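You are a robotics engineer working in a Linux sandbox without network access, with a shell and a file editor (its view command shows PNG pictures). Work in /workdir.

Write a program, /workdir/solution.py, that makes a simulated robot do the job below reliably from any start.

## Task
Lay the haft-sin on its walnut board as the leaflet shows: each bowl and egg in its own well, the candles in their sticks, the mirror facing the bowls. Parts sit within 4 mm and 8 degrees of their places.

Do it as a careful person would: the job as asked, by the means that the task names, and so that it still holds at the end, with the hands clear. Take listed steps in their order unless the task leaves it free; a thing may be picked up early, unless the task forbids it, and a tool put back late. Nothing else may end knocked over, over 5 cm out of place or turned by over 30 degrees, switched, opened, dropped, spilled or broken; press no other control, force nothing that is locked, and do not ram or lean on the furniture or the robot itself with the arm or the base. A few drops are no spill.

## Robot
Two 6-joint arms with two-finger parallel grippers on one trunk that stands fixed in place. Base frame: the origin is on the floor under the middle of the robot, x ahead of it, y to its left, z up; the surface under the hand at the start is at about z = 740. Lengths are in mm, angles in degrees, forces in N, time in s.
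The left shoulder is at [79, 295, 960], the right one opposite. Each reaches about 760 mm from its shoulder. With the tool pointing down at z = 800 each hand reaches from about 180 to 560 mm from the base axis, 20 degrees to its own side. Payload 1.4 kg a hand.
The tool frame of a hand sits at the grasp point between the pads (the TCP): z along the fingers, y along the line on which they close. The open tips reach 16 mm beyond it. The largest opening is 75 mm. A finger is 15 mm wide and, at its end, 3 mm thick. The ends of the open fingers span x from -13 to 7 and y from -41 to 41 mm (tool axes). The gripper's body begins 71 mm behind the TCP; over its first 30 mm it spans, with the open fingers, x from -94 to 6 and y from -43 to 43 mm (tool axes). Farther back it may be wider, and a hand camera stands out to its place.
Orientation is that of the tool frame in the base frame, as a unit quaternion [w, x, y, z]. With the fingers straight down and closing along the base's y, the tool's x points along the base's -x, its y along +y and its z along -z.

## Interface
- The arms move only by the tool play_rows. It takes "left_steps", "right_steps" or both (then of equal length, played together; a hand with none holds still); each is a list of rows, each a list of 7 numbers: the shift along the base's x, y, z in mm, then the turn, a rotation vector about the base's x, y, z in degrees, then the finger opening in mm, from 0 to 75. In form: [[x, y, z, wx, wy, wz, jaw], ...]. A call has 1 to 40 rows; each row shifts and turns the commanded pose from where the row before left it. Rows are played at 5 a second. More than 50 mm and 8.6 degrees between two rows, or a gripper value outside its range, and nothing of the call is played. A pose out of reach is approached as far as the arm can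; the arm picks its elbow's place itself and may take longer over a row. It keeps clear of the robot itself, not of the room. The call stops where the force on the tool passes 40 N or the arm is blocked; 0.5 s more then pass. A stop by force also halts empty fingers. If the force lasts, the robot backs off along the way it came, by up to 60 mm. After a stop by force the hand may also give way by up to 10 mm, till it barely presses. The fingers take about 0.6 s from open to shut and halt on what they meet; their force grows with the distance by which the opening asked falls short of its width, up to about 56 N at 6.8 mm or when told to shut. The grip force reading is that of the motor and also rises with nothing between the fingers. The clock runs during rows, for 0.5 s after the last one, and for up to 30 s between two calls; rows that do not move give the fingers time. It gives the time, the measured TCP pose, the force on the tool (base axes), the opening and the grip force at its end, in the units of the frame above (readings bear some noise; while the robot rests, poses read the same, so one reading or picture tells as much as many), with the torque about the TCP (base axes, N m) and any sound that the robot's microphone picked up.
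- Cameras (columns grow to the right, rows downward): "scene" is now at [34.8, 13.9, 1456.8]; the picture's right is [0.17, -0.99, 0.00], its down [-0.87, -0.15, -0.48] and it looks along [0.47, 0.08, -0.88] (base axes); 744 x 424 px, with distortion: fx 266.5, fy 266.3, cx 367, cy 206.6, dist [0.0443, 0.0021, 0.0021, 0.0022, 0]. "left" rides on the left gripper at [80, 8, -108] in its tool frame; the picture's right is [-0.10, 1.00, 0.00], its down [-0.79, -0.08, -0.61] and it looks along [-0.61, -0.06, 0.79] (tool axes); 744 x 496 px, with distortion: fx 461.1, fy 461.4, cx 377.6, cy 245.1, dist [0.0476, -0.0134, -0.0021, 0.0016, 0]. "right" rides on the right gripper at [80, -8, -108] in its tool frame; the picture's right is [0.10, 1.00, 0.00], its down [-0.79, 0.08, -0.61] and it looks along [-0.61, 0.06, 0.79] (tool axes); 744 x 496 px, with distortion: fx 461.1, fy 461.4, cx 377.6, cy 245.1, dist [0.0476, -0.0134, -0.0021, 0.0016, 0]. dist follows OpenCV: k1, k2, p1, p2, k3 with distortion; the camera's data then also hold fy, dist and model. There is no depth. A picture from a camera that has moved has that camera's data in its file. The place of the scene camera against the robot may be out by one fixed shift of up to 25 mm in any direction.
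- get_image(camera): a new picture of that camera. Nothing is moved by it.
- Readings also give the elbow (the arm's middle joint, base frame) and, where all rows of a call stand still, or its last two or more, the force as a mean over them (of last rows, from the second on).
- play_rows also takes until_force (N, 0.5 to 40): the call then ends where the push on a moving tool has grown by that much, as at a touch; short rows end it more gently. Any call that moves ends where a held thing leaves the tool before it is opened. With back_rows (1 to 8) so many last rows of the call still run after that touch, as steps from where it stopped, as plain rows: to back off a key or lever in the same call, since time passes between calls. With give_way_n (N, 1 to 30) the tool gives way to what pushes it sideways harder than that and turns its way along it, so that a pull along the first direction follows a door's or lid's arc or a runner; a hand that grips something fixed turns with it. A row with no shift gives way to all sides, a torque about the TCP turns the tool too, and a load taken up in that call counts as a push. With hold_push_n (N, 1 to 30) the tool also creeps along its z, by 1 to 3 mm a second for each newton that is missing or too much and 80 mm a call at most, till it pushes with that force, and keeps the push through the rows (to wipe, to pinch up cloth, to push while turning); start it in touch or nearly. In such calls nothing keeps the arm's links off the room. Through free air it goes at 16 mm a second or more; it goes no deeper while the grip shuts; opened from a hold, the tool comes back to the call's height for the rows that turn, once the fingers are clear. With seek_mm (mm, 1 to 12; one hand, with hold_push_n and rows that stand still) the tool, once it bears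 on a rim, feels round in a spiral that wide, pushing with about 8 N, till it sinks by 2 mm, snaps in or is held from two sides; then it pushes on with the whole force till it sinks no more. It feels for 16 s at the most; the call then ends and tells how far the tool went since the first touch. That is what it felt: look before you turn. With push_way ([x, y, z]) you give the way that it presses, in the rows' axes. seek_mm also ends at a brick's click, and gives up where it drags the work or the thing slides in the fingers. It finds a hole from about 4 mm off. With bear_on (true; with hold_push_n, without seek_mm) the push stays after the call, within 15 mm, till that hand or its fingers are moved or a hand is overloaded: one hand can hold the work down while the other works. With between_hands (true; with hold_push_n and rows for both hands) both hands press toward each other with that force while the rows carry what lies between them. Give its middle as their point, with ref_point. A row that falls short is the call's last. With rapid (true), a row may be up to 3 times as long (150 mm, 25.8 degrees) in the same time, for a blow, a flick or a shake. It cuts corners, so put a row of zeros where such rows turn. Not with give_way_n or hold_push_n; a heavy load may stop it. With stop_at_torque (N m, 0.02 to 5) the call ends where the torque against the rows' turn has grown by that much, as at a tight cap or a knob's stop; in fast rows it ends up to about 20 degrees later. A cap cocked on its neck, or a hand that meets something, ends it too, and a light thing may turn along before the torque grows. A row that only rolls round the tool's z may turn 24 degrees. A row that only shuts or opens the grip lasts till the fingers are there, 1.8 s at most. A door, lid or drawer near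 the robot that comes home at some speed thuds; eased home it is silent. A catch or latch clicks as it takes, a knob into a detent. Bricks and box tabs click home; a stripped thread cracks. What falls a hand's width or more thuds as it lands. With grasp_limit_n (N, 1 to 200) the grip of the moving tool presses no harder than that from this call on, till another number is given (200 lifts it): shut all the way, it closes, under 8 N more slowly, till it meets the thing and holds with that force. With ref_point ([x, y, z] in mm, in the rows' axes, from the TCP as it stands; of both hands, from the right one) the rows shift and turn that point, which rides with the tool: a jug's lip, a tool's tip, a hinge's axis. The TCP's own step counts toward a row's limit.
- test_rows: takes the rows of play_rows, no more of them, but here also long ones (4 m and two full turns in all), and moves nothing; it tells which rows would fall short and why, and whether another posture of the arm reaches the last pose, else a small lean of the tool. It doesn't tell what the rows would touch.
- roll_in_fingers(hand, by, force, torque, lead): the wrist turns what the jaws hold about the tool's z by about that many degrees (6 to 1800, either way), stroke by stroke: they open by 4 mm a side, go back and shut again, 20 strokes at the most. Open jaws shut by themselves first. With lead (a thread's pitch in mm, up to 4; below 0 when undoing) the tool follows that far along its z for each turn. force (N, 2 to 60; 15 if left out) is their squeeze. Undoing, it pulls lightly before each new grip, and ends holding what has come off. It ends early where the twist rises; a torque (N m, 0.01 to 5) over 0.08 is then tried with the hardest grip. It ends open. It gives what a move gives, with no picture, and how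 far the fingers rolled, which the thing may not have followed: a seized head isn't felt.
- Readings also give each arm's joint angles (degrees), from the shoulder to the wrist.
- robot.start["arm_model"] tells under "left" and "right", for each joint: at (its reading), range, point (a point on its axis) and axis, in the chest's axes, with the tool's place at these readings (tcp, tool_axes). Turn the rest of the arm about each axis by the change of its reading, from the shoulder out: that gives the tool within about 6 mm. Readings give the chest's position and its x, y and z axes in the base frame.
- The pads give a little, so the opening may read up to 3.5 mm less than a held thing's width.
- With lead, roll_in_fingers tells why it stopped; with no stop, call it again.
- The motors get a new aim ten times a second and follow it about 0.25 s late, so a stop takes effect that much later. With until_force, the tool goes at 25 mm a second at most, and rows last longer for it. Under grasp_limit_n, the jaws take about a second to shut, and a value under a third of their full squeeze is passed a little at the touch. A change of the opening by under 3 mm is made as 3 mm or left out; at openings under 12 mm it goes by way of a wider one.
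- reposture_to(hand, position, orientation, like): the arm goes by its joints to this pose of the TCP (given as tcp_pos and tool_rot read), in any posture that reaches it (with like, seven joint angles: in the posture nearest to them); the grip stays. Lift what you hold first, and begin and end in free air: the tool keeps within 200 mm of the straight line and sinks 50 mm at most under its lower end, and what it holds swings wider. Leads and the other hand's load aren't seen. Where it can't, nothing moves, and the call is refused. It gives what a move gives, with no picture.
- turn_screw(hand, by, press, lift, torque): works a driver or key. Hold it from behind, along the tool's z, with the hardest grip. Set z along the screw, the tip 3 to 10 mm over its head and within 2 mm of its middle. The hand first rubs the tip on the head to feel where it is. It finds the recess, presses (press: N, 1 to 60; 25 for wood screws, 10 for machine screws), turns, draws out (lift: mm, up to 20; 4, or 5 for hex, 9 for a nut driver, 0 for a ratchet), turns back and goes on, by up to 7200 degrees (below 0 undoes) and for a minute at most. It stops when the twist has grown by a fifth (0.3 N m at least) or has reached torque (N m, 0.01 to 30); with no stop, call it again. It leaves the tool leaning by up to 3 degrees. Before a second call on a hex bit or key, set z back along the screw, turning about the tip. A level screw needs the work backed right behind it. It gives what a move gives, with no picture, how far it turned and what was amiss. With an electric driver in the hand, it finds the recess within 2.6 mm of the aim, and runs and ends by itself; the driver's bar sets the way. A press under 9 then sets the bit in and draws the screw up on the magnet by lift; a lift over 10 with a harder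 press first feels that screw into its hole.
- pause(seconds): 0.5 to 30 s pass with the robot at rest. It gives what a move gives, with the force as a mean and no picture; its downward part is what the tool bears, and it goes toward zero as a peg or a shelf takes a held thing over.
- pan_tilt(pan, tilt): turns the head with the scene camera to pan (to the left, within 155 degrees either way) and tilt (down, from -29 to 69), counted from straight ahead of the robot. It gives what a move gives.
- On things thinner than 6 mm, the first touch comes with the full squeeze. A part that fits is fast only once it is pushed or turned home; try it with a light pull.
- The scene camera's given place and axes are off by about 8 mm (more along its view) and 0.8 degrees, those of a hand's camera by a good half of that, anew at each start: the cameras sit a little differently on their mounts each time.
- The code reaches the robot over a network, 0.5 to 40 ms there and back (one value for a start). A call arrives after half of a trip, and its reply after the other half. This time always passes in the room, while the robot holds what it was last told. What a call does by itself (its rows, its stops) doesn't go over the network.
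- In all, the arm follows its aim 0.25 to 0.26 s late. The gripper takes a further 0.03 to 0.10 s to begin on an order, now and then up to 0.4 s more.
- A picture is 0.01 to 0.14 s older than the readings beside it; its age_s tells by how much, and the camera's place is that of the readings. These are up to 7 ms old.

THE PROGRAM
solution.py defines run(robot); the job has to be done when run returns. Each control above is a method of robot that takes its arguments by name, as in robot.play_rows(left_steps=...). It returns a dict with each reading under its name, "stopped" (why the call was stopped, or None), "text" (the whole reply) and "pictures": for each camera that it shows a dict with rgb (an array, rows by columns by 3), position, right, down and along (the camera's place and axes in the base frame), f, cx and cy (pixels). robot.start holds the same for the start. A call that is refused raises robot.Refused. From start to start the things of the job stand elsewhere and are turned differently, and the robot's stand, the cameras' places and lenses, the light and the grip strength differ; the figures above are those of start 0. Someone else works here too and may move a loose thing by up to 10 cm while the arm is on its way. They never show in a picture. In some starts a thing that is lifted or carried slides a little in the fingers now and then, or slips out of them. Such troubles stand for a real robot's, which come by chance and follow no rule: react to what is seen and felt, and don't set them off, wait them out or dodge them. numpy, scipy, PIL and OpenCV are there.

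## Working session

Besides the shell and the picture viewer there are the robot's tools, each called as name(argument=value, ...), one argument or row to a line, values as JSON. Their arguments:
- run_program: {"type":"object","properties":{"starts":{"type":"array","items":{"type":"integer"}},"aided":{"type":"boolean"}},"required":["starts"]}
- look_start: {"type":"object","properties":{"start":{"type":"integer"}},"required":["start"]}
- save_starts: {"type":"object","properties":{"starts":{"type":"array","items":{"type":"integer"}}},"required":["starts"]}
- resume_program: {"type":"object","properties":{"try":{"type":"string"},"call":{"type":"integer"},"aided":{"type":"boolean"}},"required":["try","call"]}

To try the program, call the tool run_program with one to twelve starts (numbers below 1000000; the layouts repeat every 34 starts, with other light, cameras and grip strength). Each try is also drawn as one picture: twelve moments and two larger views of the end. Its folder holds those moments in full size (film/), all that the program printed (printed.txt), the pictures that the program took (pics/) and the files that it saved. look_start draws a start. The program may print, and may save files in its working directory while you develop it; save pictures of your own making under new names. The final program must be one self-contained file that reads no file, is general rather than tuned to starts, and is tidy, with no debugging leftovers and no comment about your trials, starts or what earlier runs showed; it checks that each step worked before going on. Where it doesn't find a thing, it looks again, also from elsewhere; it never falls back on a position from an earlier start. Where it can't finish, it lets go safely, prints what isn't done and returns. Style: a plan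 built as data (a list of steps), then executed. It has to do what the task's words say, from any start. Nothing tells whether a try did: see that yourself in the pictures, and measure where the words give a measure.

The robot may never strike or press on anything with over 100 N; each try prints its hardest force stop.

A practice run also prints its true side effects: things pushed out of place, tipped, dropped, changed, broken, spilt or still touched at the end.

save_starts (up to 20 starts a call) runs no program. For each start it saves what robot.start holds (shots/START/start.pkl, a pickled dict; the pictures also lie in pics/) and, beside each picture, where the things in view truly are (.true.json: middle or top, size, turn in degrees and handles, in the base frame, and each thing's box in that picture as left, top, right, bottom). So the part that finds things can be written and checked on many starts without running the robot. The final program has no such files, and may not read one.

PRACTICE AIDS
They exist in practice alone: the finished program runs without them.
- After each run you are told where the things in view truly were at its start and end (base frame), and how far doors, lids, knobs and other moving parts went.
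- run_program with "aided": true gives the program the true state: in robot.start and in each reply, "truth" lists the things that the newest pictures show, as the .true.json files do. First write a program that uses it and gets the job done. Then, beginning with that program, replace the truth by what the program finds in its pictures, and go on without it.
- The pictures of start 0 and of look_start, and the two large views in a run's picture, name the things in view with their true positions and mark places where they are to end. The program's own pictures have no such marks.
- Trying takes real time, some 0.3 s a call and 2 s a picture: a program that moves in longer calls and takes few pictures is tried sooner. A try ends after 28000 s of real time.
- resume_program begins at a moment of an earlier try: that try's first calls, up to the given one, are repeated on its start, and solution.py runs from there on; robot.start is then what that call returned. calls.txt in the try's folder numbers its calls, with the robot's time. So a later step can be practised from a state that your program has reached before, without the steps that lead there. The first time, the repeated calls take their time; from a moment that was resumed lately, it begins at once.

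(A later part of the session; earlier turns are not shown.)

View /workdir/v/routes0.png

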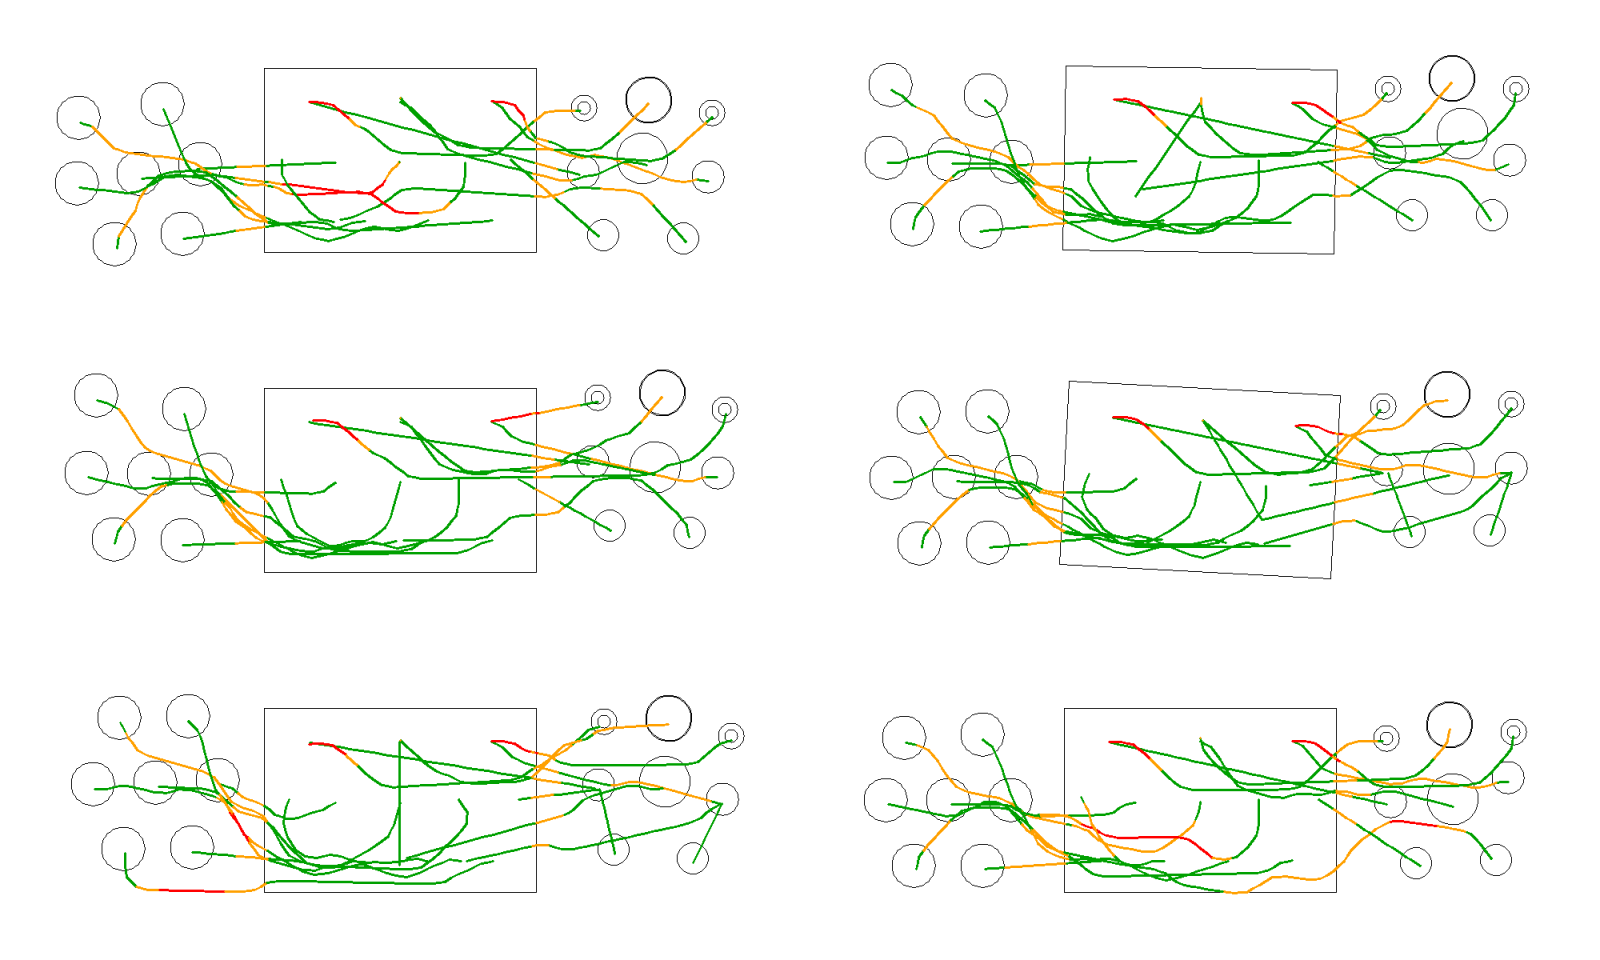

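```bash
cd /workdir; ls; wc -l src/*.py; cat build.sh; cat src/a_geometry.py src/b_arm.py
```

```text
__pycache__
am.py
am2.py
ba.py
base.txt
bias.py
bopt.py
bt.py
build.sh
cal.pkl
cal2.pkl
carry.py
cm.py
core.py
dbg.py
dev.py
dt.py
dv.py
exp1.py
exp2.py
exp3.py
exp_common.py
fr.py
hough.py
keep.py
kin.py
mont.py
pics
plantest.py
resid.py
runs
shots
so.py
solution.py
src
src_bak1
src_bak2
start0
survey.py
sv.py
t.py
trk.pkl
v
  105 src/a_geometry.py
  295 src/b_arm.py
  278 src/c_view.py
  161 src/d_shapes.py
  101 src/e_fit.py
  134 src/f_table.py
   91 src/g_find.py
  290 src/h_plan.py
  437 src/i_job.py
 1892 total
#!/bin/bash
# usage: build.sh file...   (concatenates the sources into solution.py)
cd /workdir; cat "$@" > solution.py; python3 -m py_compile solution.py && wc -l solution.py
from collections import Counter, namedtuple
from copy import copy
from functools import cached_property
from itertools import chain

import cv2
import numpy as np
from scipy.ndimage import gaussian_filter1d, maximum_filter1d
from scipy.sparse import coo_matrix
from scipy.sparse.csgraph import dijkstra
from scipy.spatial import ConvexHull
from scipy.spatial.transform import Rotation

# ---------------------------------------------------------------- geometry

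DEG = np.pi / 180
UP = np.array([0.0, 0.0, 1.0])
TRAY_Z, BOARD_Z = 744.0, 762.0


class Trouble(Exception):
    """A step did not work as planned."""


def norm(v, **kw):
    return np.linalg.norm(v, **kw)


def unit(v):
    return v / np.maximum(norm(v, axis=-1, keepdims=True), 1e-9)


def skew(v):
    return np.array([[0, -v[2], v[1]], [v[2], 0, -v[0]], [-v[1], v[0], 0.0]])


def turn(v):
    """Rotation matrix of a rotation vector (radians)."""
    angle, k = norm(v), skew(v)
    if angle < 1e-9:
        return np.eye(3) + k
    return np.eye(3) + np.sin(angle) / angle * k + (1 - np.cos(angle)) / angle ** 2 * k @ k


def wrap(angle, period=2 * np.pi):
    return (angle + period / 2) % period - period / 2


class Pose:
    """A rigid placement: rotation R and position p."""

    def __init__(self, p=(0, 0, 0), R=None):
        self.p = np.array(p, float)
        self.R = np.eye(3) if R is None else np.array(R, float)

    @staticmethod
    def upright(p, yaw=0.0):
        return Pose(p, turn(UP * yaw))

    def __matmul__(self, other):
        return Pose(self.R @ other.p + self.p, self.R @ other.R)

    def __call__(self, points):
        return np.asarray(points, float) @ self.R.T + self.p

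    def __sub__(self, other):
        """Shift and rotation vector that lead from other to self."""
        return np.r_[self.p - other.p, Rotation.from_matrix(self.R @ other.R.T).as_rotvec()]

    def inv(self):
        return Pose(-self.R.T @ self.p, self.R.T)

    def local(self, points):
        return (np.asarray(points, float) - self.p) @ self.R

    def moved(self, step):
        """Shifted by step[:3] and turned about its own origin by step[3:]."""
        return Pose(self.p + step[:3], turn(step[3:]) @ self.R if len(step) > 3 else self.R)

    def raised(self, height):
        return Pose(self.p + UP * height, self.R)

    @property
    def yaw(self):
        return np.arctan2(self.R[1, 0], self.R[0, 0])

    @property
    def tilt(self):
        return np.arccos(np.clip(self.R[2, 2], -1, 1))


def tool_axes(pitch, heading):
    """Tool axes with level jaws; the fingers point down, swung by pitch toward heading."""
    pitch, heading = np.broadcast_arrays(pitch, heading)
    ahead = np.stack([np.cos(heading), np.sin(heading), 0 * heading], -1)
    s, c = np.sin(pitch)[..., None], np.cos(pitch)[..., None]
    x, z = -c * ahead - s * UP, s * ahead - c * UP
    return np.stack([x, np.cross(z, x), z], -1)


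def spread(shift, angle):
    """Covariance of a pose that is uncertain by so many mm and degrees."""
    return np.diag(np.r_[np.ones(3) * shift, np.ones(3) * angle * DEG] ** 2)


# ---------------------------------------------------------------- the arms

# Joint ranges, cut short where the arm would stretch out straight or swing against the trunk.
JOINT_LOW = np.array([-148, -88, 30, -88, 2, -118]) * DEG
JOINT_HIGH = np.array([70, 118, 175, 88, 178, 118]) * DEG
UPPER_ARM, FOREARM, FOREARM_RISE, WRIST_LINK, HAND_LENGTH, HAND_OFFSET = 264, 245, 60, 74, 166.4, 44
# How far a joint's command must run ahead of it: for friction, for friction per N m of load, and for sag per N m.
FRICTION_LEAD, LOAD_LEAD, SAG_LEAD = np.array([[0.45, 0.9, 1.0, 1.15, 1.0, 0.8], [0, .055, 0, 0, 0, 0], [0, -.035, -.04, 0, 0, 0]]) * DEG
OPEN = 75.0

# Unknowns of an arm's calibration, with their likely values and spreads.
ZERO, SAG, PLAY, CAMERA, MOUNT = slice(0, 6), slice(6, 12), slice(12, 18), slice(18, 24), slice(24, 30)
CAL_MEAN = np.r_[np.zeros(6), np.array([0, .05, .2, .2, .2, 0]) * DEG,
                 np.array([-.2, -.07, -.02, -.04, -.12, -.08]) * DEG, np.zeros(12)]
CAL_SPREAD = np.r_[np.full(6, 2.2 * DEG), np.array([.01, .06, .15, .3, .3, .01]) * DEG, np.full(6, .05 * DEG),
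                   np.full(3, 5.0), np.full(3, .5 * DEG), [20, 20, 5], np.array([.4, .9, .5]) * DEG]


class Arm:
    """Kinematics, calibration and friction-compensated motion of one arm."""

    def __init__(self, robot, name):
        self.robot, self.name = robot, name
        self.side = g = 1 if name == "left" else -1
        start = robot.start
        self.root = np.round(np.add(start["chest position"], start["arm_model"][name]["point"][0] * np.array([1, 1, 0])))
        wrist = UPPER_ARM + FOREARM + WRIST_LINK
        self.points = self.root + np.array([[0, 0, 0], [20, 0, 0], [20, 0, UPPER_ARM],
                                            [20 - FOREARM_RISE, 0, UPPER_ARM + FOREARM],
                                            [20 - FOREARM_RISE, 0, wrist], [20 - FOREARM_RISE, 0, wrist]])
        self.axes = np.array([[0, 0, -g], [0, 1, 0], [0, 1, 0], [0, 1, 0], [-g, 0, 0], [0, 1, 0]], float)
        self.tool = Pose(self.points[5] + [HAND_OFFSET, -g * HAND_LENGTH, 0], [[1, 0, 0], [0, 0, -g], [0, g, 0]])
        self.cal = CAL_MEAN.copy()
        self.cal_cov = np.diag(CAL_SPREAD ** 2)
        self.sightings = []
        self.drift = Pose()
        self.load = self.hold = self.first_hold = self.load_width = None
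        self.lean = np.zeros(6)
        self.extra_lead = np.zeros((2, 6))
        self.jaw = OPEN
        self.q = None
        self.read(start)
        self.command = self.q.copy()
        self.camera_design = self.chain(self.q)[0].inv() @ stated_pose(start["pictures"][name])

    def chain(self, q):
        """Tool pose, joint points and joint axes at these joint angles."""
        link, points, axes = Pose(), [], []
        for point, axis, angle in zip(self.points, self.axes, q):
            points.append(link(point))
            axes.append(link.R @ axis)
            rotation = turn(axis * angle)
            link = link @ Pose(point - rotation @ point, rotation)
        return link @ self.tool, np.array(points), np.array(axes)

    def jacobian(self, q, point=None):
        tool, points, axes = self.chain(q)
        return np.r_[np.cross(axes, (tool.p if point is None else point) - points).T, axes.T]

    def link_angles(self, p, R):
        """Inverse kinematics for one or many tool poses; NaN where out of reach."""
        x, y, z = R[..., 0], R[..., 1], R[..., 2]
        w = p - HAND_LENGTH * z - HAND_OFFSET * x - self.root
        swing = np.arctan2(w[..., 1], w[..., 0])
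        out = np.stack([np.cos(swing), np.sin(swing), 0 * swing], -1)
        pitch = np.arctan2((z * out).sum(-1), z[..., 2]) % (2 * np.pi)
        r = np.hypot(w[..., 0], w[..., 1]) - 20 - WRIST_LINK * np.sin(pitch)
        h = w[..., 2] - WRIST_LINK * np.cos(pitch)
        fore = np.hypot(FOREARM, FOREARM_RISE)
        c = (r * r + h * h - UPPER_ARM ** 2 - fore ** 2) / (2 * UPPER_ARM * fore)
        bend = np.arccos(np.where(np.abs(c) <= 1, c, np.nan))
        shoulder = np.arctan2(r, h) - np.arctan2(fore * np.sin(bend), UPPER_ARM + fore * c)
        elbow = bend + np.arctan2(FOREARM_RISE, FOREARM)
        across = np.arccos(np.clip(-self.side * (z * np.cross(UP, out)).sum(-1), -1, 1))
        u = np.cos(pitch)[..., None] * out - np.sin(pitch)[..., None] * UP
        roll = np.arctan2(self.side * (u * y).sum(-1), (u * x).sum(-1))
        return np.stack([-self.side * swing, shoulder, elbow, pitch - shoulder - elbow, across, roll], -1)

    def weight_torques(self, q):
        """Rough torques of the arm's own weight on its joints (N m)."""
        s1, s2, s3 = np.moveaxis(np.sin(np.cumsum(q[..., 1:4], -1) - np.array([0, .24, 0])), -1, 0)
        wrist = 0.25 * s3 * (4 + 2.6 * np.sin(q[..., 4]))
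        elbow = wrist + 5.1 * s2
        sideways = 0.63 * np.cos(q[..., 4]) * -np.cos(q[..., 1:4].sum(-1))
        return np.stack([0 * s1, elbow + 8.4 * s1, elbow, wrist, sideways, 0 * s1], -1)

    def link_errors(self, q, lean):
        return self.cal[ZERO] + self.cal[SAG] * self.weight_torques(q) + self.cal[PLAY] * lean

    @property
    def mount(self):
        rotation = turn(self.cal[MOUNT][3:])
        return self.drift @ Pose(self.root - rotation @ self.root + self.cal[MOUNT][:3], rotation)

    @property
    def camera_mount(self):
        return self.camera_design.moved(self.cal[CAMERA])

    def pose(self, q=None, lean=None):
        """Where the tool truly is at these motor angles."""
        q = self.q if q is None else q
        return self.mount @ self.chain(q + self.link_errors(q, self.lean if lean is None else lean))[0]

    def camera(self, q, lean):
        """True pose of the hand camera and its derivative by the calibration."""
        mount = self.mount
        tool, points, axes = self.chain(q + self.link_errors(q, lean))
        tool, points, axes = mount @ tool, mount(points), axes @ mount.R.T
        camera = tool @ self.camera_mount
        joints = np.r_[np.cross(axes, camera.p - points).T, axes.T]
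        by_mount = np.eye(6)
        by_mount[:3, 3:] = -skew(camera.p - self.root)
        return camera, np.c_[joints, joints * self.weight_torques(q), joints * lean,
                             np.kron(np.eye(2), tool.R), by_mount]

    def solve(self, p, R, lean=0.0):
        """Motor angles that truly bring the tool to one or many poses."""
        mount = self.mount
        links = self.link_angles(mount.local(p), mount.R.T @ R)
        return links - self.link_errors(links - self.cal[ZERO], lean)

    @staticmethod
    def room(q):
        """Least distance of the joints from their limits (degrees); negative where out of reach."""
        return np.nan_to_num(np.minimum(q - JOINT_LOW, JOINT_HIGH - q).min(-1) / DEG, nan=-99.0)

    def read(self, reply):
        """Take in a reply: joint angles (refined by the tool's position), opening and force."""
        q = np.delete(reply[self.name + "_joint angles"], 2) * DEG
        slope = self.jacobian(q)[:3]
        miss = reply[self.name + "_tcp_pos"] - self.chain(q)[0].p
        q = q + slope.T @ np.linalg.solve(slope @ slope.T + np.eye(3) * (0.08 / (0.04 * DEG)) ** 2, miss)
        if self.q is not None:
            self.lean = np.clip(self.lean + (q - self.q) / (0.2 * DEG), -1, 1)
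        self.q = q
        self.width = reply[self.name + "_gripper_width"]
        self.force = np.array(reply.get(self.name + "_mean force", reply[self.name + "_wrist_force"]))

    def lead(self, q, way):
        """How far the command must run ahead of each joint to move it that way against friction."""
        torques = self.weight_torques(q)
        half = np.maximum(FRICTION_LEAD + LOAD_LEAD * np.abs(torques) + self.extra_lead.mean(0), 0.2 * DEG)
        return SAG_LEAD * torques + (self.extra_lead[0] - self.extra_lead[1]) / 2 + way * half

    def play(self, commands, jaw=None, rest=1, **options):
        """Send joint commands, one a row, as the tool steps that bring them about."""
        self.jaw = self.jaw if jaw is None else float(np.clip(jaw, 0, OPEN))
        rows, aims = [], []
        q, at = self.command, self.chain(self.command)[0]
        for goal in list(commands) + [commands[-1] if len(commands) else q] * rest:
            goal = np.clip(goal, JOINT_LOW - np.array([-1, -1, 5, -1, -1, -1]) * DEG, JOINT_HIGH - DEG)
            step = self.chain(goal)[0] - at
            count = int(max(norm(step[:3]) / 44, norm(step[3:]) / (7.5 * DEG))) + 1
            for aim in np.linspace(q, goal, count + 1)[1:]:
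                pose = self.chain(aim)[0]
                step, at = pose - at, pose
                rows.append([float(v) for v in np.r_[step[:3], step[3:] / DEG, self.jaw]])
                aims.append(aim)
            q = goal
        fell_short = False
        for first in range(0, len(rows), 40):
            try:
                reply = self.robot.play_rows(**{self.name + "_steps": rows[first:first + 40]}, **options)
            except self.robot.Refused as refusal:
                raise Trouble(f"a move was refused: {refusal}")
            self.read(reply)
            self.command = aims[first:first + 40][-1]
            if reply["stopped"]:
                self.command = self.q.copy()
                raise Trouble(f"the {self.name} arm was stopped: {reply['stopped']}")
            fell_short |= "out of reach" in reply["text"]
        if fell_short:
            self.renew_command()

    def renew_command(self):
        """After a move that fell short the command isn't known any more; set it anew, to where the arm rests."""
        self.command = self.q + self.lead(self.q, 0)
        tool = self.chain(self.command)[0]
        try:
            reply = self.robot.reposture_to(hand=self.name, position=tool.p.tolist(),
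                                            orientation=np.roll(Rotation.from_matrix(tool.R).as_quat(), 1).tolist(),
                                            like=np.insert(self.command / DEG, 2, 0).tolist())
        except self.robot.Refused:
            return
        self.read(reply)

    def follow(self, path, stride=12.0, jaw=None):
        """Move along motor angles by about `stride` mm a row (one value, or one for each point), easing in and out."""
        strides = np.broadcast_to(stride, len(path))
        path = np.array([self.q] + list(path))
        if not np.isfinite(path).all():
            raise Trouble("a pose is out of reach")
        tips = np.array([self.chain(q)[0].p for q in path])
        legs = np.maximum(norm(np.diff(tips, axis=0), axis=1), 200 * np.abs(np.diff(path, axis=0)).max(1)) + 1e-6
        along = np.r_[0, np.cumsum(legs)]
        marks = [0.0]
        while marks[-1] < along[-1]:
            ease = 3 + 0.6 * min(marks[-1] + 6, along[-1] - marks[-1])
            allowed = (strides + 0.35 * np.abs(along[1:] - marks[-1])).min()
            marks.append(min(along[-1], marks[-1] + min(allowed, ease)))
        stops = np.array([np.interp(marks, along, column) for column in path.T]).T
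        commands, held, way = [], self.q, np.zeros(6)
        for q in stops[1:]:
            moving = np.abs(q - held) > 0.06 * DEG
            way, held = np.where(moving, np.sign(q - held), way), np.where(moving, q, held)
            commands.append(q + self.lead(q, way))
        before = self.q
        self.play(commands, jaw)
        self.learn_friction(before, way, 0.3)

    def learn_friction(self, before, way, gain):
        """Joints that have just slid show how much lead they need."""
        slid = (self.q - before) * way > 0.2 * DEG
        miss = np.clip((self.command - self.q - self.lead(self.q, way)) * way, -DEG, DEG) * gain
        self.extra_lead += miss * slid * np.array([way > 0, way < 0])
        self.extra_lead = np.clip(self.extra_lead, -DEG, DEG)

    def nudge(self, change, learn=0.3):
        """Move the joints by small angles. A joint that rests is first brought near to sliding; one not needed is eased."""
        way = np.sign(change) * (np.abs(change) > 0.05 * DEG)
        ahead, middle = self.command - self.q, self.lead(self.q, 0)
        taut = way * np.maximum(ahead * way, (middle + 0.8 * (self.lead(self.q, way) - middle)) * way)
        aim = self.q + np.where(way == 0, middle + 0.75 * (ahead - middle), taut + change)
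        before = self.q
        self.play(np.linspace(self.command, aim, 2 + int(np.abs(aim - self.command).max() / (0.8 * DEG)))[1:])
        self.learn_friction(before, way, learn)

    def correction(self, miss, point, weights):
        """Joint changes that shift a carried point and turn the tool by `miss`, as weighted by a matrix."""
        slope = weights @ self.jacobian(self.q + self.cal[ZERO], self.mount.local(point))
        effort = np.diag(np.array([30, 60, 50, 25, 15, 3.0]) ** 2)
        change = np.linalg.solve(slope.T @ slope + effort, slope.T @ weights @ miss)
        return change - self.cal[PLAY] * (np.clip(self.lean + change / (0.2 * DEG), -1, 1) - self.lean)

    def settle(self, goal, weights, tolerance, frame=Pose(), tries=10):
        """Close the loop on the joint readings until a frame that the tool carries is at the goal; gives the error left."""
        for attempt in range(tries + 1):
            now = self.pose() @ frame
            error = norm(weights @ (goal - now))
            if error < tolerance * (1 + attempt / tries) or attempt == tries:
                return error
            self.nudge(self.correction(goal - now, now.p, weights))

    def holding(self):
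        return self.load is not None and abs(self.width - self.load_width) < 5

    def load_pose(self):
        return self.pose() @ self.hold

    def shoulder_arc(self, point):
        """How a carried point shifts and turns for each mm that the shoulder alone lifts it, and the shoulder's angle for that."""
        arc = self.jacobian(self.q + self.cal[ZERO], self.mount.local(point))[:, 1]
        return arc / arc[2], 1 / arc[2]

    def strain(self):
        """How far (mm) the command lies below the tool, beyond what friction explains."""
        ahead = self.command - self.q
        return -self.jacobian(self.q)[2] @ (ahead - np.clip(ahead, self.lead(self.q, -1), self.lead(self.q, 1)))

    def set_jaw(self, opening, **options):
        """Open or shut the fingers while the joints rest."""
        self.play(np.linspace(self.command, self.q + self.lead(self.q, 0), 3)[1:])
        self.play([], opening, 3, **options)

    def climb(self, pose, level):
        """Motor angles from a pose up to a level, drawing in toward the shoulder where the reach runs out."""
        path, p = [self.solve(pose.p, pose.R)], pose.p
        inward = unit((self.root - p) * [1, 1, 0])
        for z in np.linspace(p[2], level, int((level - p[2]) / 15) + 2)[1:]:
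            options = np.r_[p[:2], z] + np.r_[0:40:4, -4:-20:-4][:, None] * inward
            angles = self.solve(options, np.tile(pose.R, (len(options), 1, 1)))
            good = np.nonzero(self.room(angles) > min(4, self.room(path[0]) - 0.5))[0]
            if not len(good):
                break
            p = options[good[0]]
            path.append(angles[good[0]])
        return path

    def bearing(self, point):
        return np.arctan2(point[1] - self.root[1], point[0] - self.root[0])

    def line(self, goal, start=None):
        """Motor angles along a straight line of the tool."""
        start = start or self.pose()
        step = goal - start
        count = int(max(norm(step[:3]) / 12, norm(step[3:]) / (4 * DEG))) + 1
        poses = [start.moved(step * k / count) for k in range(1, count + 1)]
        return self.solve(np.array([t.p for t in poses]), np.array([t.R for t in poses]), self.lean)


def stated_pose(picture):
    u, _, v = np.linalg.svd(np.array([picture["right"], picture["down"], picture["along"]]).T)
    return Pose(picture["position"], u @ v)
```

```bash
cd /workdir; cat src/c_view.py src/d_shapes.py
```

```text
# ---------------------------------------------------------------- pictures

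MARGIN = 70


class View:
    """One picture with its lens, the camera's pose and, for a hand's camera, the fingers' frames as it sees them."""

    def __init__(self, picture, pose, fingers=()):
        self.rgb = np.asarray(picture["rgb"])
        self.height, self.width = self.rgb.shape[:2]
        self.focal = np.array([picture["f"], picture.get("fy", picture["f"])])
        self.centre = np.array([picture["cx"], picture["cy"]])
        self.dist = picture.get("dist", np.zeros(5))
        self.pose, self.fingers, self.on_board = pose, fingers, False
        self.colours = cv2.GaussianBlur(self.rgb.astype(np.float32), (0, 0), 0.6)
        self.log = np.log(self.colours + 25)

    @cached_property
    def edge_maps(self):
        """How clearly an edge passes each pixel, for eight ways of its normal; padded by MARGIN."""
        smooth = cv2.GaussianBlur(self.colours, (0, 0), 0.8)
        gx, gy = (cv2.Sobel(smooth, cv2.CV_32F, *d) / 8 for d in ((1, 0), (0, 1)))
        xx, xy, yy = (cv2.GaussianBlur((a * b).sum(-1), (0, 0), 0.8) for a, b in ((gx, gx), (gx, gy), (gy, gy)))
        maps = [np.maximum((xx - yy) * np.cos(a) + 2 * xy * np.sin(a), 0) ** 2 / (xx + yy + 40) ** 2
                for a in np.arange(8, dtype=np.float32) * np.pi / 4]
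        return np.pad([cv2.dilate(m, None) for m in maps], ((0, 0), (MARGIN, MARGIN), (MARGIN, MARGIN)))

    @cached_property
    def finger_mask(self):
        return self.cover([], 3)

    def edge_strength(self, uv, normal):
        """How clearly an edge with this normal passes each of these pixels."""
        ways = np.round(np.arctan2(normal[:, 1], normal[:, 0]) / np.pi * 8).astype(int) % 8
        u, v = np.moveaxis(np.clip(np.round(uv).astype(int), -1, [self.width, self.height]) + MARGIN, -1, 0)
        return self.edge_maps[ways, v, u]

    def hides(self, points, things):
        """Which points lie behind the fingers or behind one of these things."""
        blocked, eye = np.zeros(len(points), bool), self.pose.p
        solids = [(self.pose @ frame, FINGER) for frame in self.fingers]
        for thing in things:
            middle = thing.middle - eye
            aside = norm(np.cross(unit(points - eye), middle), axis=1)
            if (aside < 3 + np.hypot(thing.shape.height / 2, thing.shape.radius)).any():
                solids.append((thing.pose, thing.shape.pieces))
        for frame, pieces in solids:
            for piece in pieces:
                blocked |= piece.blocks(frame.local(eye), frame.local(points), 1.0)
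        return blocked

    def pixels(self, local):
        """Pixels of points given in the camera's frame."""
        depth = np.maximum(local[..., 2], 5.0)
        x, y = np.clip(local[..., 0] / depth, -1.8, 1.8), np.clip(local[..., 1] / depth, -1.8, 1.8)
        k1, k2, p1, p2, k3 = self.dist
        r2 = x * x + y * y
        radial = 1 + r2 * (k1 + np.minimum(r2, 2) * (k2 + r2 * k3))
        return np.stack([x * radial + 2 * p1 * x * y + p2 * (r2 + 2 * x * x),
                         y * radial + p1 * (r2 + 2 * y * y) + 2 * p2 * x * y], -1) * self.focal + self.centre

    def project(self, points):
        return self.pixels(self.pose.local(points))

    def inside(self, uv, border=5):
        return ((uv >= border) & (uv < np.array([self.width, self.height]) - 1 - border)).all(-1)

    def at(self, image, uv):
        """Nearest-pixel values."""
        return image[np.clip(np.round(uv[..., 1]).astype(int), 0, self.height - 1),
                     np.clip(np.round(uv[..., 0]).astype(int), 0, self.width - 1)]

    def cover(self, things, grow):
        """Mask of the pixels that the fingers and these things take up."""
        mask = np.zeros((self.height, self.width), np.uint8)
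        hulls = [frame(piece.points) for frame in self.fingers for piece in FINGER]
        hulls += [np.vstack([frame(FINGER[-1].points[FINGER[-1].points[:, 2] < -45]) for frame in self.fingers])] if hulls else []
        hulls += [self.pose.local(thing.pose(piece.points)) for thing in things for piece in thing.shape.pieces]
        for hull in hulls:
            if (hull[:, 2] > 10).sum() > 2:
                uv = np.round(self.pixels(hull[hull[:, 2] > 10])).astype(np.int32)
                cv2.fillConvexPoly(mask, cv2.convexHull(uv), 1)
        return cv2.dilate(mask, np.ones((2 * grow + 1, 2 * grow + 1), np.uint8))

    def edge_marks(self, frame, points, tangents, outward):
        """Pixels and outward normals of contour points of a frame given relative to the camera."""
        local = frame(points)
        uv = self.pixels(local)
        along = self.pixels(local + 0.1 * tangents @ frame.R.T) - uv
        normal = unit(np.stack([along[:, 1], -along[:, 0]], -1))
        away = ((self.pixels(local + 0.1 * outward @ frame.R.T) - uv) * normal).sum(1)
        return uv, normal * np.where(away < 0, -1, 1)[:, None]

    def profiles(self, image, uv, normal, offsets):
        """Values of an image across the contour, averaged a little along it."""
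        side = np.stack([normal[:, 1], -normal[:, 0]], -1)[:, None]
        grid = uv[:, None] + offsets[None, :, None] * normal[:, None]
        maps = [(grid + k * side).astype(np.float32) for k in (-1, 0, 1)]
        return sum(cv2.remap(image, m, None, cv2.INTER_LINEAR, borderMode=cv2.BORDER_REPLICATE) for m in maps) / 3


def square(reach):
    """All whole pixel shifts up to this reach, row by row."""
    return np.moveaxis(np.mgrid[-reach:reach + 1, -reach:reach + 1][::-1], 0, -1).reshape(-1, 2)


def peaks(response, offsets):
    """Strongest local maximum of each row: its offset and its height."""
    inner = response[:, 1:-1]
    inner = np.where((inner >= response[:, :-2]) & (inner >= response[:, 2:]), inner, -1e9)
    rows, best = np.arange(len(response)), inner.argmax(1) + 1
    a, b, c = response[rows, best - 1], response[rows, best], response[rows, best + 1]
    shift = np.clip(0.5 * (a - c) / np.minimum(a - 2 * b + c, -1e-9), -1, 1)
    return offsets[best] + shift * (offsets[1] - offsets[0]), inner.max(1)


def adjust(pose, misses, prior, prior_cov, noise, width):
    """Robust Gauss-Newton fit of a pose to pixel misses, held by a prior. Also gives the data's information."""
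    stiffness = np.linalg.inv(prior_cov)
    probes = np.diag([.01, .01, .01, 1e-4, 1e-4, 1e-4])
    for scale in (4 * width, 2 * width, width, width, width):
        miss = misses(pose)
        slope = np.array([(misses(pose.moved(d)) - miss) / d.sum() for d in probes]).T
        weighted = slope.T / (1 + (miss / scale) ** 2) / noise ** 2
        information = weighted @ slope
        pose = pose.moved(-np.linalg.solve(information + stiffness, weighted @ miss + stiffness @ (pose - prior)))
    return pose, information


# ---------------------------------------------------------------- the board

# Board frame: origin in the middle of its top, x toward the mirror, y to the left.
BOARD_HALF = np.array([115.0, 170.0])
BOWLS = ["garlic", "sumac", "coins", "senjed", "apple", "sprouts", "samanu"]
WELLS = {"garlic": (-72, 120), "sumac": (-72, 40), "coins": (-72, -40), "senjed": (-72, -120),
         "apple": (4, 80), "sprouts": (4, 0), "samanu": (4, -80), "pink egg": (4, 143), "yellow egg": (4, -143),
         "left stick": (78, 112), "right stick": (78, -112)}


RING, LABEL, SEAM, RIM = range(4)


def board_marks():
    """Contour points on the brass rings, labels, seams and rim: point, tangent, bright-to-dark way, type, group."""
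    def line(centre, way, half, kind, spacing=5):
        tangent = np.cross(UP, way)
        points = centre + np.linspace(-half, half, int(2 * half / spacing) + 1)[:, None] * tangent
        return np.c_[points, np.tile(np.r_[tangent, way, kind], (len(points), 1))]

    groups, (ahead, left, _) = [], np.eye(3)
    angle = np.arange(40) * np.pi / 20
    radial = np.c_[np.cos(angle), np.sin(angle), 0 * angle]
    for name, (x, y) in WELLS.items():
        radius = 13.9 if "egg" in name else 21.37 if "stick" in name else 17.87
        groups.append(np.c_[[x, y, 0.45] + radius * radial, np.cross(UP, radial), radial, np.full(40, RING)])
        if name in BOWLS:
            groups.append(np.vstack([line([x - 32.05, y, 0] + sign * way * size, sign * way, half, LABEL, spacing)
                                     for way, size, half, spacing in ((ahead, 5.8, 25, 5), (left, 28.27, 3, 2))
                                     for sign in (1, -1)]))
    rest = [line([45, 0, -0.25], ahead, 165, SEAM), line([99, 0, 0], -ahead, 25, LABEL, 3)]
    for sign in (1, -1):
        rest += [line([x, sign * 28.5, -0.25], left, 6, SEAM, 1.5) for x in (55, 107)]
        rest += [line([-35, sign * 140, -0.25], ahead, 25, SEAM), line([-35, sign * 40, -0.25], ahead, 7, SEAM)]
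        rest += [line(sign * ahead * 115, -sign * ahead, 165, RIM, 6), line(sign * left * 170, -sign * left, 110, RIM, 6)]
    groups.append(np.vstack(rest))
    marks = np.vstack(groups)
    return (*np.split(marks[:, :9], 3, axis=1), marks[:, 9], np.concatenate([[k] * len(g) for k, g in enumerate(groups)]))


MARKS = board_marks()


def match_board(view, camera, hidden, reach):
    """Match each ring and label within `reach` pixels: their middles on the board and in the picture."""
    points, tangents, darker, kinds, group = MARKS
    smooth = cv2.GaussianBlur(view.log[..., 1], (0, 0), 1.5)
    gx, gy = (cv2.Sobel(smooth, cv2.CV_32F, *d) / 8 for d in ((1, 0), (0, 1)))
    maps = [gx, gy] + [cv2.Sobel(g, cv2.CV_32F, *d) / 8 for g, d in ((gx, (1, 0)), (gx, (0, 1)), (gy, (0, 1)))]
    pad = reach + 31
    maps = np.pad(np.stack(maps, -1) * (1 - hidden)[..., None], ((pad, pad), (pad, pad), (0, 0)))
    uv, normal = view.edge_marks(camera.inv(), points, tangents, darker)
    near, scores = view.inside(uv, -30), {}
    for k in range(group.max()):
        members = np.nonzero((group == k) & near)[0]
        if len(members) > 12:
            scores[k] = 0
            for i in members:
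                (u, v), (x, y) = np.round(uv[i]).astype(int) + pad, normal[i]
                kernel = [0, 0, -50 * x * x, -100 * x * y, -50 * y * y] if kinds[i] == RING else [-10 * x, -10 * y, 0, 0, 0]
                window = maps[v - reach:v + reach + 1, u - reach:u + reach + 1]
                scores[k] = scores[k] + np.clip(window @ np.float32(kernel), -0.3, 1) / (group == k).sum()
    middles, found = [], []
    if scores:
        total = cv2.GaussianBlur(sum(cv2.dilate(s, np.ones((13, 13))) for s in scores.values()), (0, 0), 3)
        shifts = square(reach)
        agreement = np.exp(-((shifts - shifts[total.argmax()]) ** 2).sum(1) / 650)
        for k, score in scores.items():
            best = (score.ravel() * agreement).argmax()
            if score.ravel()[best] > 0.3:
                middles.append(points[group == k].mean(0))
                found.append(view.pixels(camera.local(middles[-1])) + shifts[best])
    return np.array(middles), np.array(found)


def track_board(view, prior, prior_cov, hidden, rough=False):
    """The camera's pose in the board's frame, its information and the number of marks that fit; None if too few do."""
    points, tangents, darker, kinds, _ = MARKS
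    camera = prior
    for reach in (50, 14) if rough else ():
        middles, found = match_board(view, camera, hidden, reach)
        if len(middles) < 3:
            return None
        camera, _ = adjust(camera, lambda c: (view.pixels(c.local(middles)) - found).ravel(), prior, prior_cov, 2, 2)
    side_shows = (kinds == RIM) & (((camera.p - points) * darker).sum(1) < 0)
    darker = np.where(side_shows[:, None], -darker, darker)
    green = np.ascontiguousarray(view.log[..., 1])
    for reach in (6, 3, 2) if rough else (14, 7, 3, 2):
        uv, normal = view.edge_marks(camera.inv(), points, tangents, darker)
        offsets = np.arange(-reach - 5, reach + 5.1, 0.5)
        profile = view.profiles(green, uv, normal, offsets)
        ridge, step = -200 * gaussian_filter1d(profile, 2.4, order=2), -33 * gaussian_filter1d(profile, 1.6, order=1)
        response = np.choose(kinds.astype(int)[:, None], [ridge, step, -1.5 * (ridge + np.abs(step)), step])
        shift, strength = peaks(response[:, 9:-9], offsets[9:-9])
        visible = view.inside(uv, 4) & (view.at(hidden, uv) == 0)
        good = visible & (strength > 0.6)
        if good.sum() < 20:
            return None
        found = (uv + normal * shift[:, None])[good]

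        def misses(c):
            return ((view.pixels(c.local(points[good])) - found) * normal[good]).sum(1)

        camera, information = adjust(camera, misses, prior, prior_cov, 1.0, max(0.5, reach / 5))
    fitting = (np.abs(misses(camera)) < 0.8).sum()
    return (camera, information, fitting) if fitting > max(20, 0.4 * visible.sum()) else None


def search_board(view, around, span, hidden):
    """The board's pose within `span` mm of a point, from its pattern of labels and wells, and how well that matches."""
    grain, best = 3.0, (-1, None)
    offsets = np.arange(-span - 180, span + 181, grain)
    grid = np.stack([*np.meshgrid(offsets, offsets, indexing="ij"), np.zeros((len(offsets),) * 2)], -1)
    x, y = np.meshgrid(np.arange(-123, 124, grain), np.arange(-177, 178, grain), indexing="ij")
    pattern = 0.4 * ((np.abs(x) > BOARD_HALF[0]) | (np.abs(y) > BOARD_HALF[1])) * (x > -100)
    for name, (a, b) in WELLS.items():
        pattern = pattern + ((np.abs(x - a + 32) < 6) & (np.abs(y - b) < 28)) * (name in BOWLS)
    pattern = cv2.GaussianBlur(pattern.astype(np.float32), (0, 0), 1.0)
    light = cv2.GaussianBlur(view.log[..., 1], (0, 0), 1.0)
    for yaw in np.arange(-24, 25, 2) * DEG:
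        frame = Pose.upright([*around[:2], BOARD_Z], yaw)
        uv = view.project(frame(grid)).astype(np.float32)
        top, shown = cv2.remap(light, uv, None, cv2.INTER_LINEAR), np.float32(view.inside(uv) & (view.at(hidden, uv) == 0))
        detail = (top - cv2.blur(top * shown, (13, 13)) / (cv2.blur(shown, (13, 13)) + 1e-3)) * shown
        match = cv2.matchTemplate(np.clip(detail, -0.4, 0.8), pattern - cv2.blur(pattern, (13, 13)), cv2.TM_CCOEFF_NORMED)
        i, j = np.unravel_index(match.argmax(), match.shape)
        if match[i, j] > best[0]:
            best = (match[i, j], frame @ Pose((offsets[i] - x[0, 0], offsets[j] - y[0, 0], 0)))
    return best[::-1]


def calibrate(arm):
    """Fit the arm's calibration to the sightings (motor angles, lean, camera pose, covariance) of its camera."""
    sightings = arm.sightings
    for _ in range(3 if len(sightings) < 12 else 1):
        information = np.diag(CAL_SPREAD ** -2.0)
        pull = information @ (CAL_MEAN - arm.cal)
        for q, lean, seen, cov in sightings:
            camera, slope = arm.camera(q, lean)
            miss, weight = seen - camera, np.linalg.inv(cov + spread(0.35, 0.08))
            if len(sightings) >= 12:
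                weight = weight / (1 + miss @ weight @ miss / 30)
            information = information + slope.T @ weight @ slope
            pull = pull + slope.T @ weight @ miss
        arm.cal_cov = np.linalg.inv(information)
        arm.cal = arm.cal + arm.cal_cov @ pull


# ---------------------------------------------------------------- shapes

class Piece:
    """A convex solid; `sharp` if its outline is known well enough to be fitted to pictures."""

    def __init__(self, points, sharp=True):
        self.hull = ConvexHull(points)
        self.points, self.sharp = self.hull.points[self.hull.vertices], sharp
        self.planes = np.unique(np.round(self.hull.equations, 4), axis=0)

    def distance(self, points):
        """Distance of points from the solid, a little short near its edges; negative inside."""
        return (points @ self.planes[:, :3].T + self.planes[:, 3]).max(-1)

    def blocks(self, eye, points, grow):
        """Whether the solid lies between the eye and each point."""
        start = self.planes[:, :3] @ eye + self.planes[:, 3] - grow
        rate = (points - eye) @ self.planes[:, :3].T
        crossing = -start / np.where(np.abs(rate) < 1e-9, 1e-9, rate)
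        enter, leave = np.where(rate < 0, crossing, 0).max(1), np.where(rate < 0, 1, crossing).min(1)
        return enter < np.minimum(leave, 1)

    def edges(self):
        """Rows of point, tangent and both faces' normals along the solid's edges."""
        normals, rows = self.hull.equations[:, :3], []
        for face, neighbours in enumerate(self.hull.neighbors):
            for corner, other in enumerate(neighbours):
                if other > face and normals[face] @ normals[other] < 0.9999:
                    a, b = self.hull.points[np.delete(self.hull.simplices[face], corner)]
                    rows += [np.r_[p, unit(b - a), normals[face], normals[other]] for p in stitches(a, b)]
        return np.array(rows)

    def skin(self, spacing):
        """Points spread over the surface."""
        mix = np.array([(i, j, 12 - i - j) for i in range(13) for j in range(13 - i)]) / 12
        points = np.vstack([self.points, (mix @ self.hull.points[self.hull.simplices]).reshape(-1, 3)])
        return points[np.unique(np.round(points / spacing), axis=0, return_index=True)[1]]


def stitches(a, b):
    count = int(norm(b - a) / 2) + 1
    return a + (b - a) * (np.arange(count)[:, None] + 0.5) / count


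def ring(radius, z, count=40):
    angle = np.arange(count) * 2 * np.pi / count
    return np.c_[radius * np.cos(angle), radius * np.sin(angle), np.full(count, z)]


def band(radius, z, slope):
    """A circle drawn on a round surface whose normal rises by `slope` degrees."""
    return ring(radius, z), ring(np.cos(slope * DEG), np.sin(slope * DEG))


def lathe(*profile, sharp=True):
    return Piece(np.vstack([ring(r, z, 40 if sharp else 16) for r, z in profile]), sharp)


def box(xs, ys, zs):
    return Piece([(x, y, z) for x in xs for y in ys for z in zs])


def arch(x, half, bottom, top):
    angle = np.linspace(0, np.pi, 21)
    outline = np.r_[[[half, bottom]], np.c_[half * np.cos(angle), 79 + (top - 79) * np.sin(angle)], [[-half, bottom]]]
    return np.c_[np.full(len(outline), x), outline]


class Shape:
    """Convex pieces and lines drawn on them; the origin is in the middle of the underside."""

    def __init__(self, pieces, lines=()):
        self.pieces = pieces
        self.points = np.vstack([piece.points for piece in pieces])
        self.height, self.radius = self.points[:, 2].max(), norm(self.points[:, :2], axis=1).max()
        self.middle = UP * self.height / 2
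        self.skin = np.vstack([piece.skin(7) for piece in pieces])
        rows = []
        for piece in pieces:
            if piece.sharp:
                edges = piece.edges()
                gaps = [other.distance(edges[:, :3]) for other in pieces if other is not piece]
                rows.append(edges[np.min(gaps + [np.ones(len(edges))], axis=0) > 0.3])
        for loop, normals in lines:
            sides = zip(loop, np.roll(loop, 1, 0), np.broadcast_to(normals, loop.shape))
            rows += [np.r_[p, unit(b - a), normal, 0, 0, 0] for a, b, normal in sides for p in stitches(a, b)]
        self.edges = np.vstack(rows)
        ways = np.vstack([ring(np.cos(a), np.sin(a), 12) for a in np.arange(-2, 3) * 0.7])
        self.envelope = Piece(self.points[(ways @ self.points.T).argmax(1)])

    def laid(self, spot, yaw, tilt, roll=0.0):
        """The pose in which it touches the ground with its middle over a spot, leaning by `tilt` toward `yaw`."""
        R = turn(UP * yaw) @ turn(np.array([0, tilt, 0])) @ turn(UP * roll)
        return Pose(spot - [*(R @ self.middle)[:2], (self.points @ R[2]).min()], R)

    def contour(self, eye):
        """Points and tangents of the outlines and creases seen from the eye (in the shape's frame)."""
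        points, tangents, first, second = np.split(self.edges, 4, axis=1)
        sight = unit(eye - points)
        a, b = (first * sight).sum(1), (second * sight).sum(1)
        crease = ((first * second).sum(1) < 0.3) & (np.minimum(a, b) >= 0) & (np.maximum(a, b) > 0.2)
        chosen = np.nonzero((a * b < 0) | crease)[0]
        for piece in self.pieces:
            chosen = chosen[~piece.blocks(eye, points[chosen], -0.25)]
        return points[chosen], tangents[chosen]


def bowl(*contents):
    return Shape([lathe((16.3, 0), (16.3, 6.6)), lathe((16.3, 6.6), (23.2, 15), (26.5, 20), (27, 34.8)), lathe(*contents, sharp=False)],
                 [band(25.2, 34.6, 90), band(27, 30.7, 0)])


EGG = Shape([lathe((11.5, 0), (12.4, 1), (12.4, 11), (8, 14)),
             lathe(*[(19.3 * np.sin(a) * (1 + 0.1 * np.cos(a)), 37.7 - 25.6 * np.cos(a)) for a in np.linspace(0.15, 3, 14)])],
            [band(*circle) for circle in ((12.4, 11, 15), (18.8, 27.4, -20), (18.9, 29, -15), (19.5, 38.4, 3), (19.3, 40, 8),
                                          (16.6, 49.3, 26), (16, 50.7, 30))])
SHAPES = {
    "garlic": bowl((21, 35), (19, 46), (3, 57)), "apple": bowl((21, 35), (22, 48), (15, 63), (2, 70)),
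    "sprouts": bowl((22, 35), (24, 60)), "senjed": bowl((24, 35), (20, 44), (8, 49)),
    "coins": bowl((23, 35), (21, 40), (12, 45)), "sumac": bowl((23, 35), (8, 41)), "samanu": bowl((23, 35), (10, 37)),
    "pink egg": EGG, "yellow egg": EGG,
    "stick": Shape([lathe((20, 0), (20, 9.2), (5, 18)), lathe((5, 19), (8.3, 31), (5, 42), sharp=False),
                    lathe((5, 42), (13.35, 48), (13.35, 68))], [band(8.7, 68, 90), band(20, 9.2, 25)]),
    "candle": Shape([lathe((8, 0), (8, 78), (3, 85)), lathe((1, 85), (1, 92), sharp=False)]),
    "foot": Shape([box((-16, 16), (-27.5, 27.5), (0, 7)), box((-11.8, 11.8), (-24.8, 24.8), (7, 23.5))],
                  [(np.array([(-4.6, -15.7, 23.5), (-4.6, 15.7, 23.5), (4.6, 15.7, 23.5), (4.6, -15.7, 23.5)]), UP)]),
    "mirror": Shape([box((-3, 3), (-14.8, 14.8), (0, 17)), Piece(np.r_[arch(-4, 28.6, 17, 114), arch(4, 28.6, 17, 114)])],
                    [(arch(-4, 24.1, 21, 108), (-1, 0, 0))]),
    "board": Shape([box(BOARD_HALF[0] * np.array([-1, 1]), BOARD_HALF[1] * np.array([-1, 1]), (-22, -1.6))]),
    "candle holder": Shape([lathe((16, 0), (16, 16))]),
    "mirror holder": Shape([box((-12, 12), (-25, 25), (0, 17))]),
}

# The hand in its tool frame. A finger's pad lies in the plane y = 0; rows are z, x from, x to, thickness.
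FINGER = [Piece([(x, y, z) for z, back, front, thick in rows for x in (back, front) for y in (0, thick)])
          for rows in (((17, -11, 4, 3), (0, -21, 5, 6), (-20, -35, 5, 11)),
                       ((-20, -35, 5, 11), (-38, -58, 6, 21)), ((-38, -58, 6, 21), (-50, -97, 6, 30), (-67, -100, 6, 30)))]
HAND = [box((-97, 6), (-56, 56), (-105, -62)), Piece(np.r_[ring(34, -85, 12), ring(34, -205, 12)] + [-44, 0, 0]),
        box((-145, -44), (-36, 36), (-205, -133)), box((-15, 80), (-16, 16), (-128, -112)), box((66, 102), (-27, 27), (-135, -99))]
FINGER_POINTS = np.vstack([piece.skin(12) for piece in FINGER] + [piece.points for piece in FINGER])
HAND_POINTS = np.vstack([piece.skin(30) for piece in HAND])


def hand_distance(tool, opening, points):
    """Least distance (up to 40 mm) of the hand from these points."""
    local = tool.local(points)
    local = local[(np.abs(local - [-20, 0, -94]) < [165, 110, 150]).all(1)]
    folded = np.c_[local[:, 0], np.abs(local[:, 1]) - opening / 2, local[:, 2]]
    return min([piece.distance(local).min(initial=40) for piece in HAND] + [piece.distance(folded).min(initial=40) for piece in FINGER])


def hand_points(opening):
    fingers = FINGER_POINTS + [0, opening / 2, 0]
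    return np.r_[HAND_POINTS, fingers, fingers * [1, -1, 1]]


def finger_frames(tool, width):
    """Frames of both fingers; one is mirrored."""
    return [tool @ Pose((0, side * width / 2, 0), np.diag([1, side, 1])) for side in (1, -1)]
```

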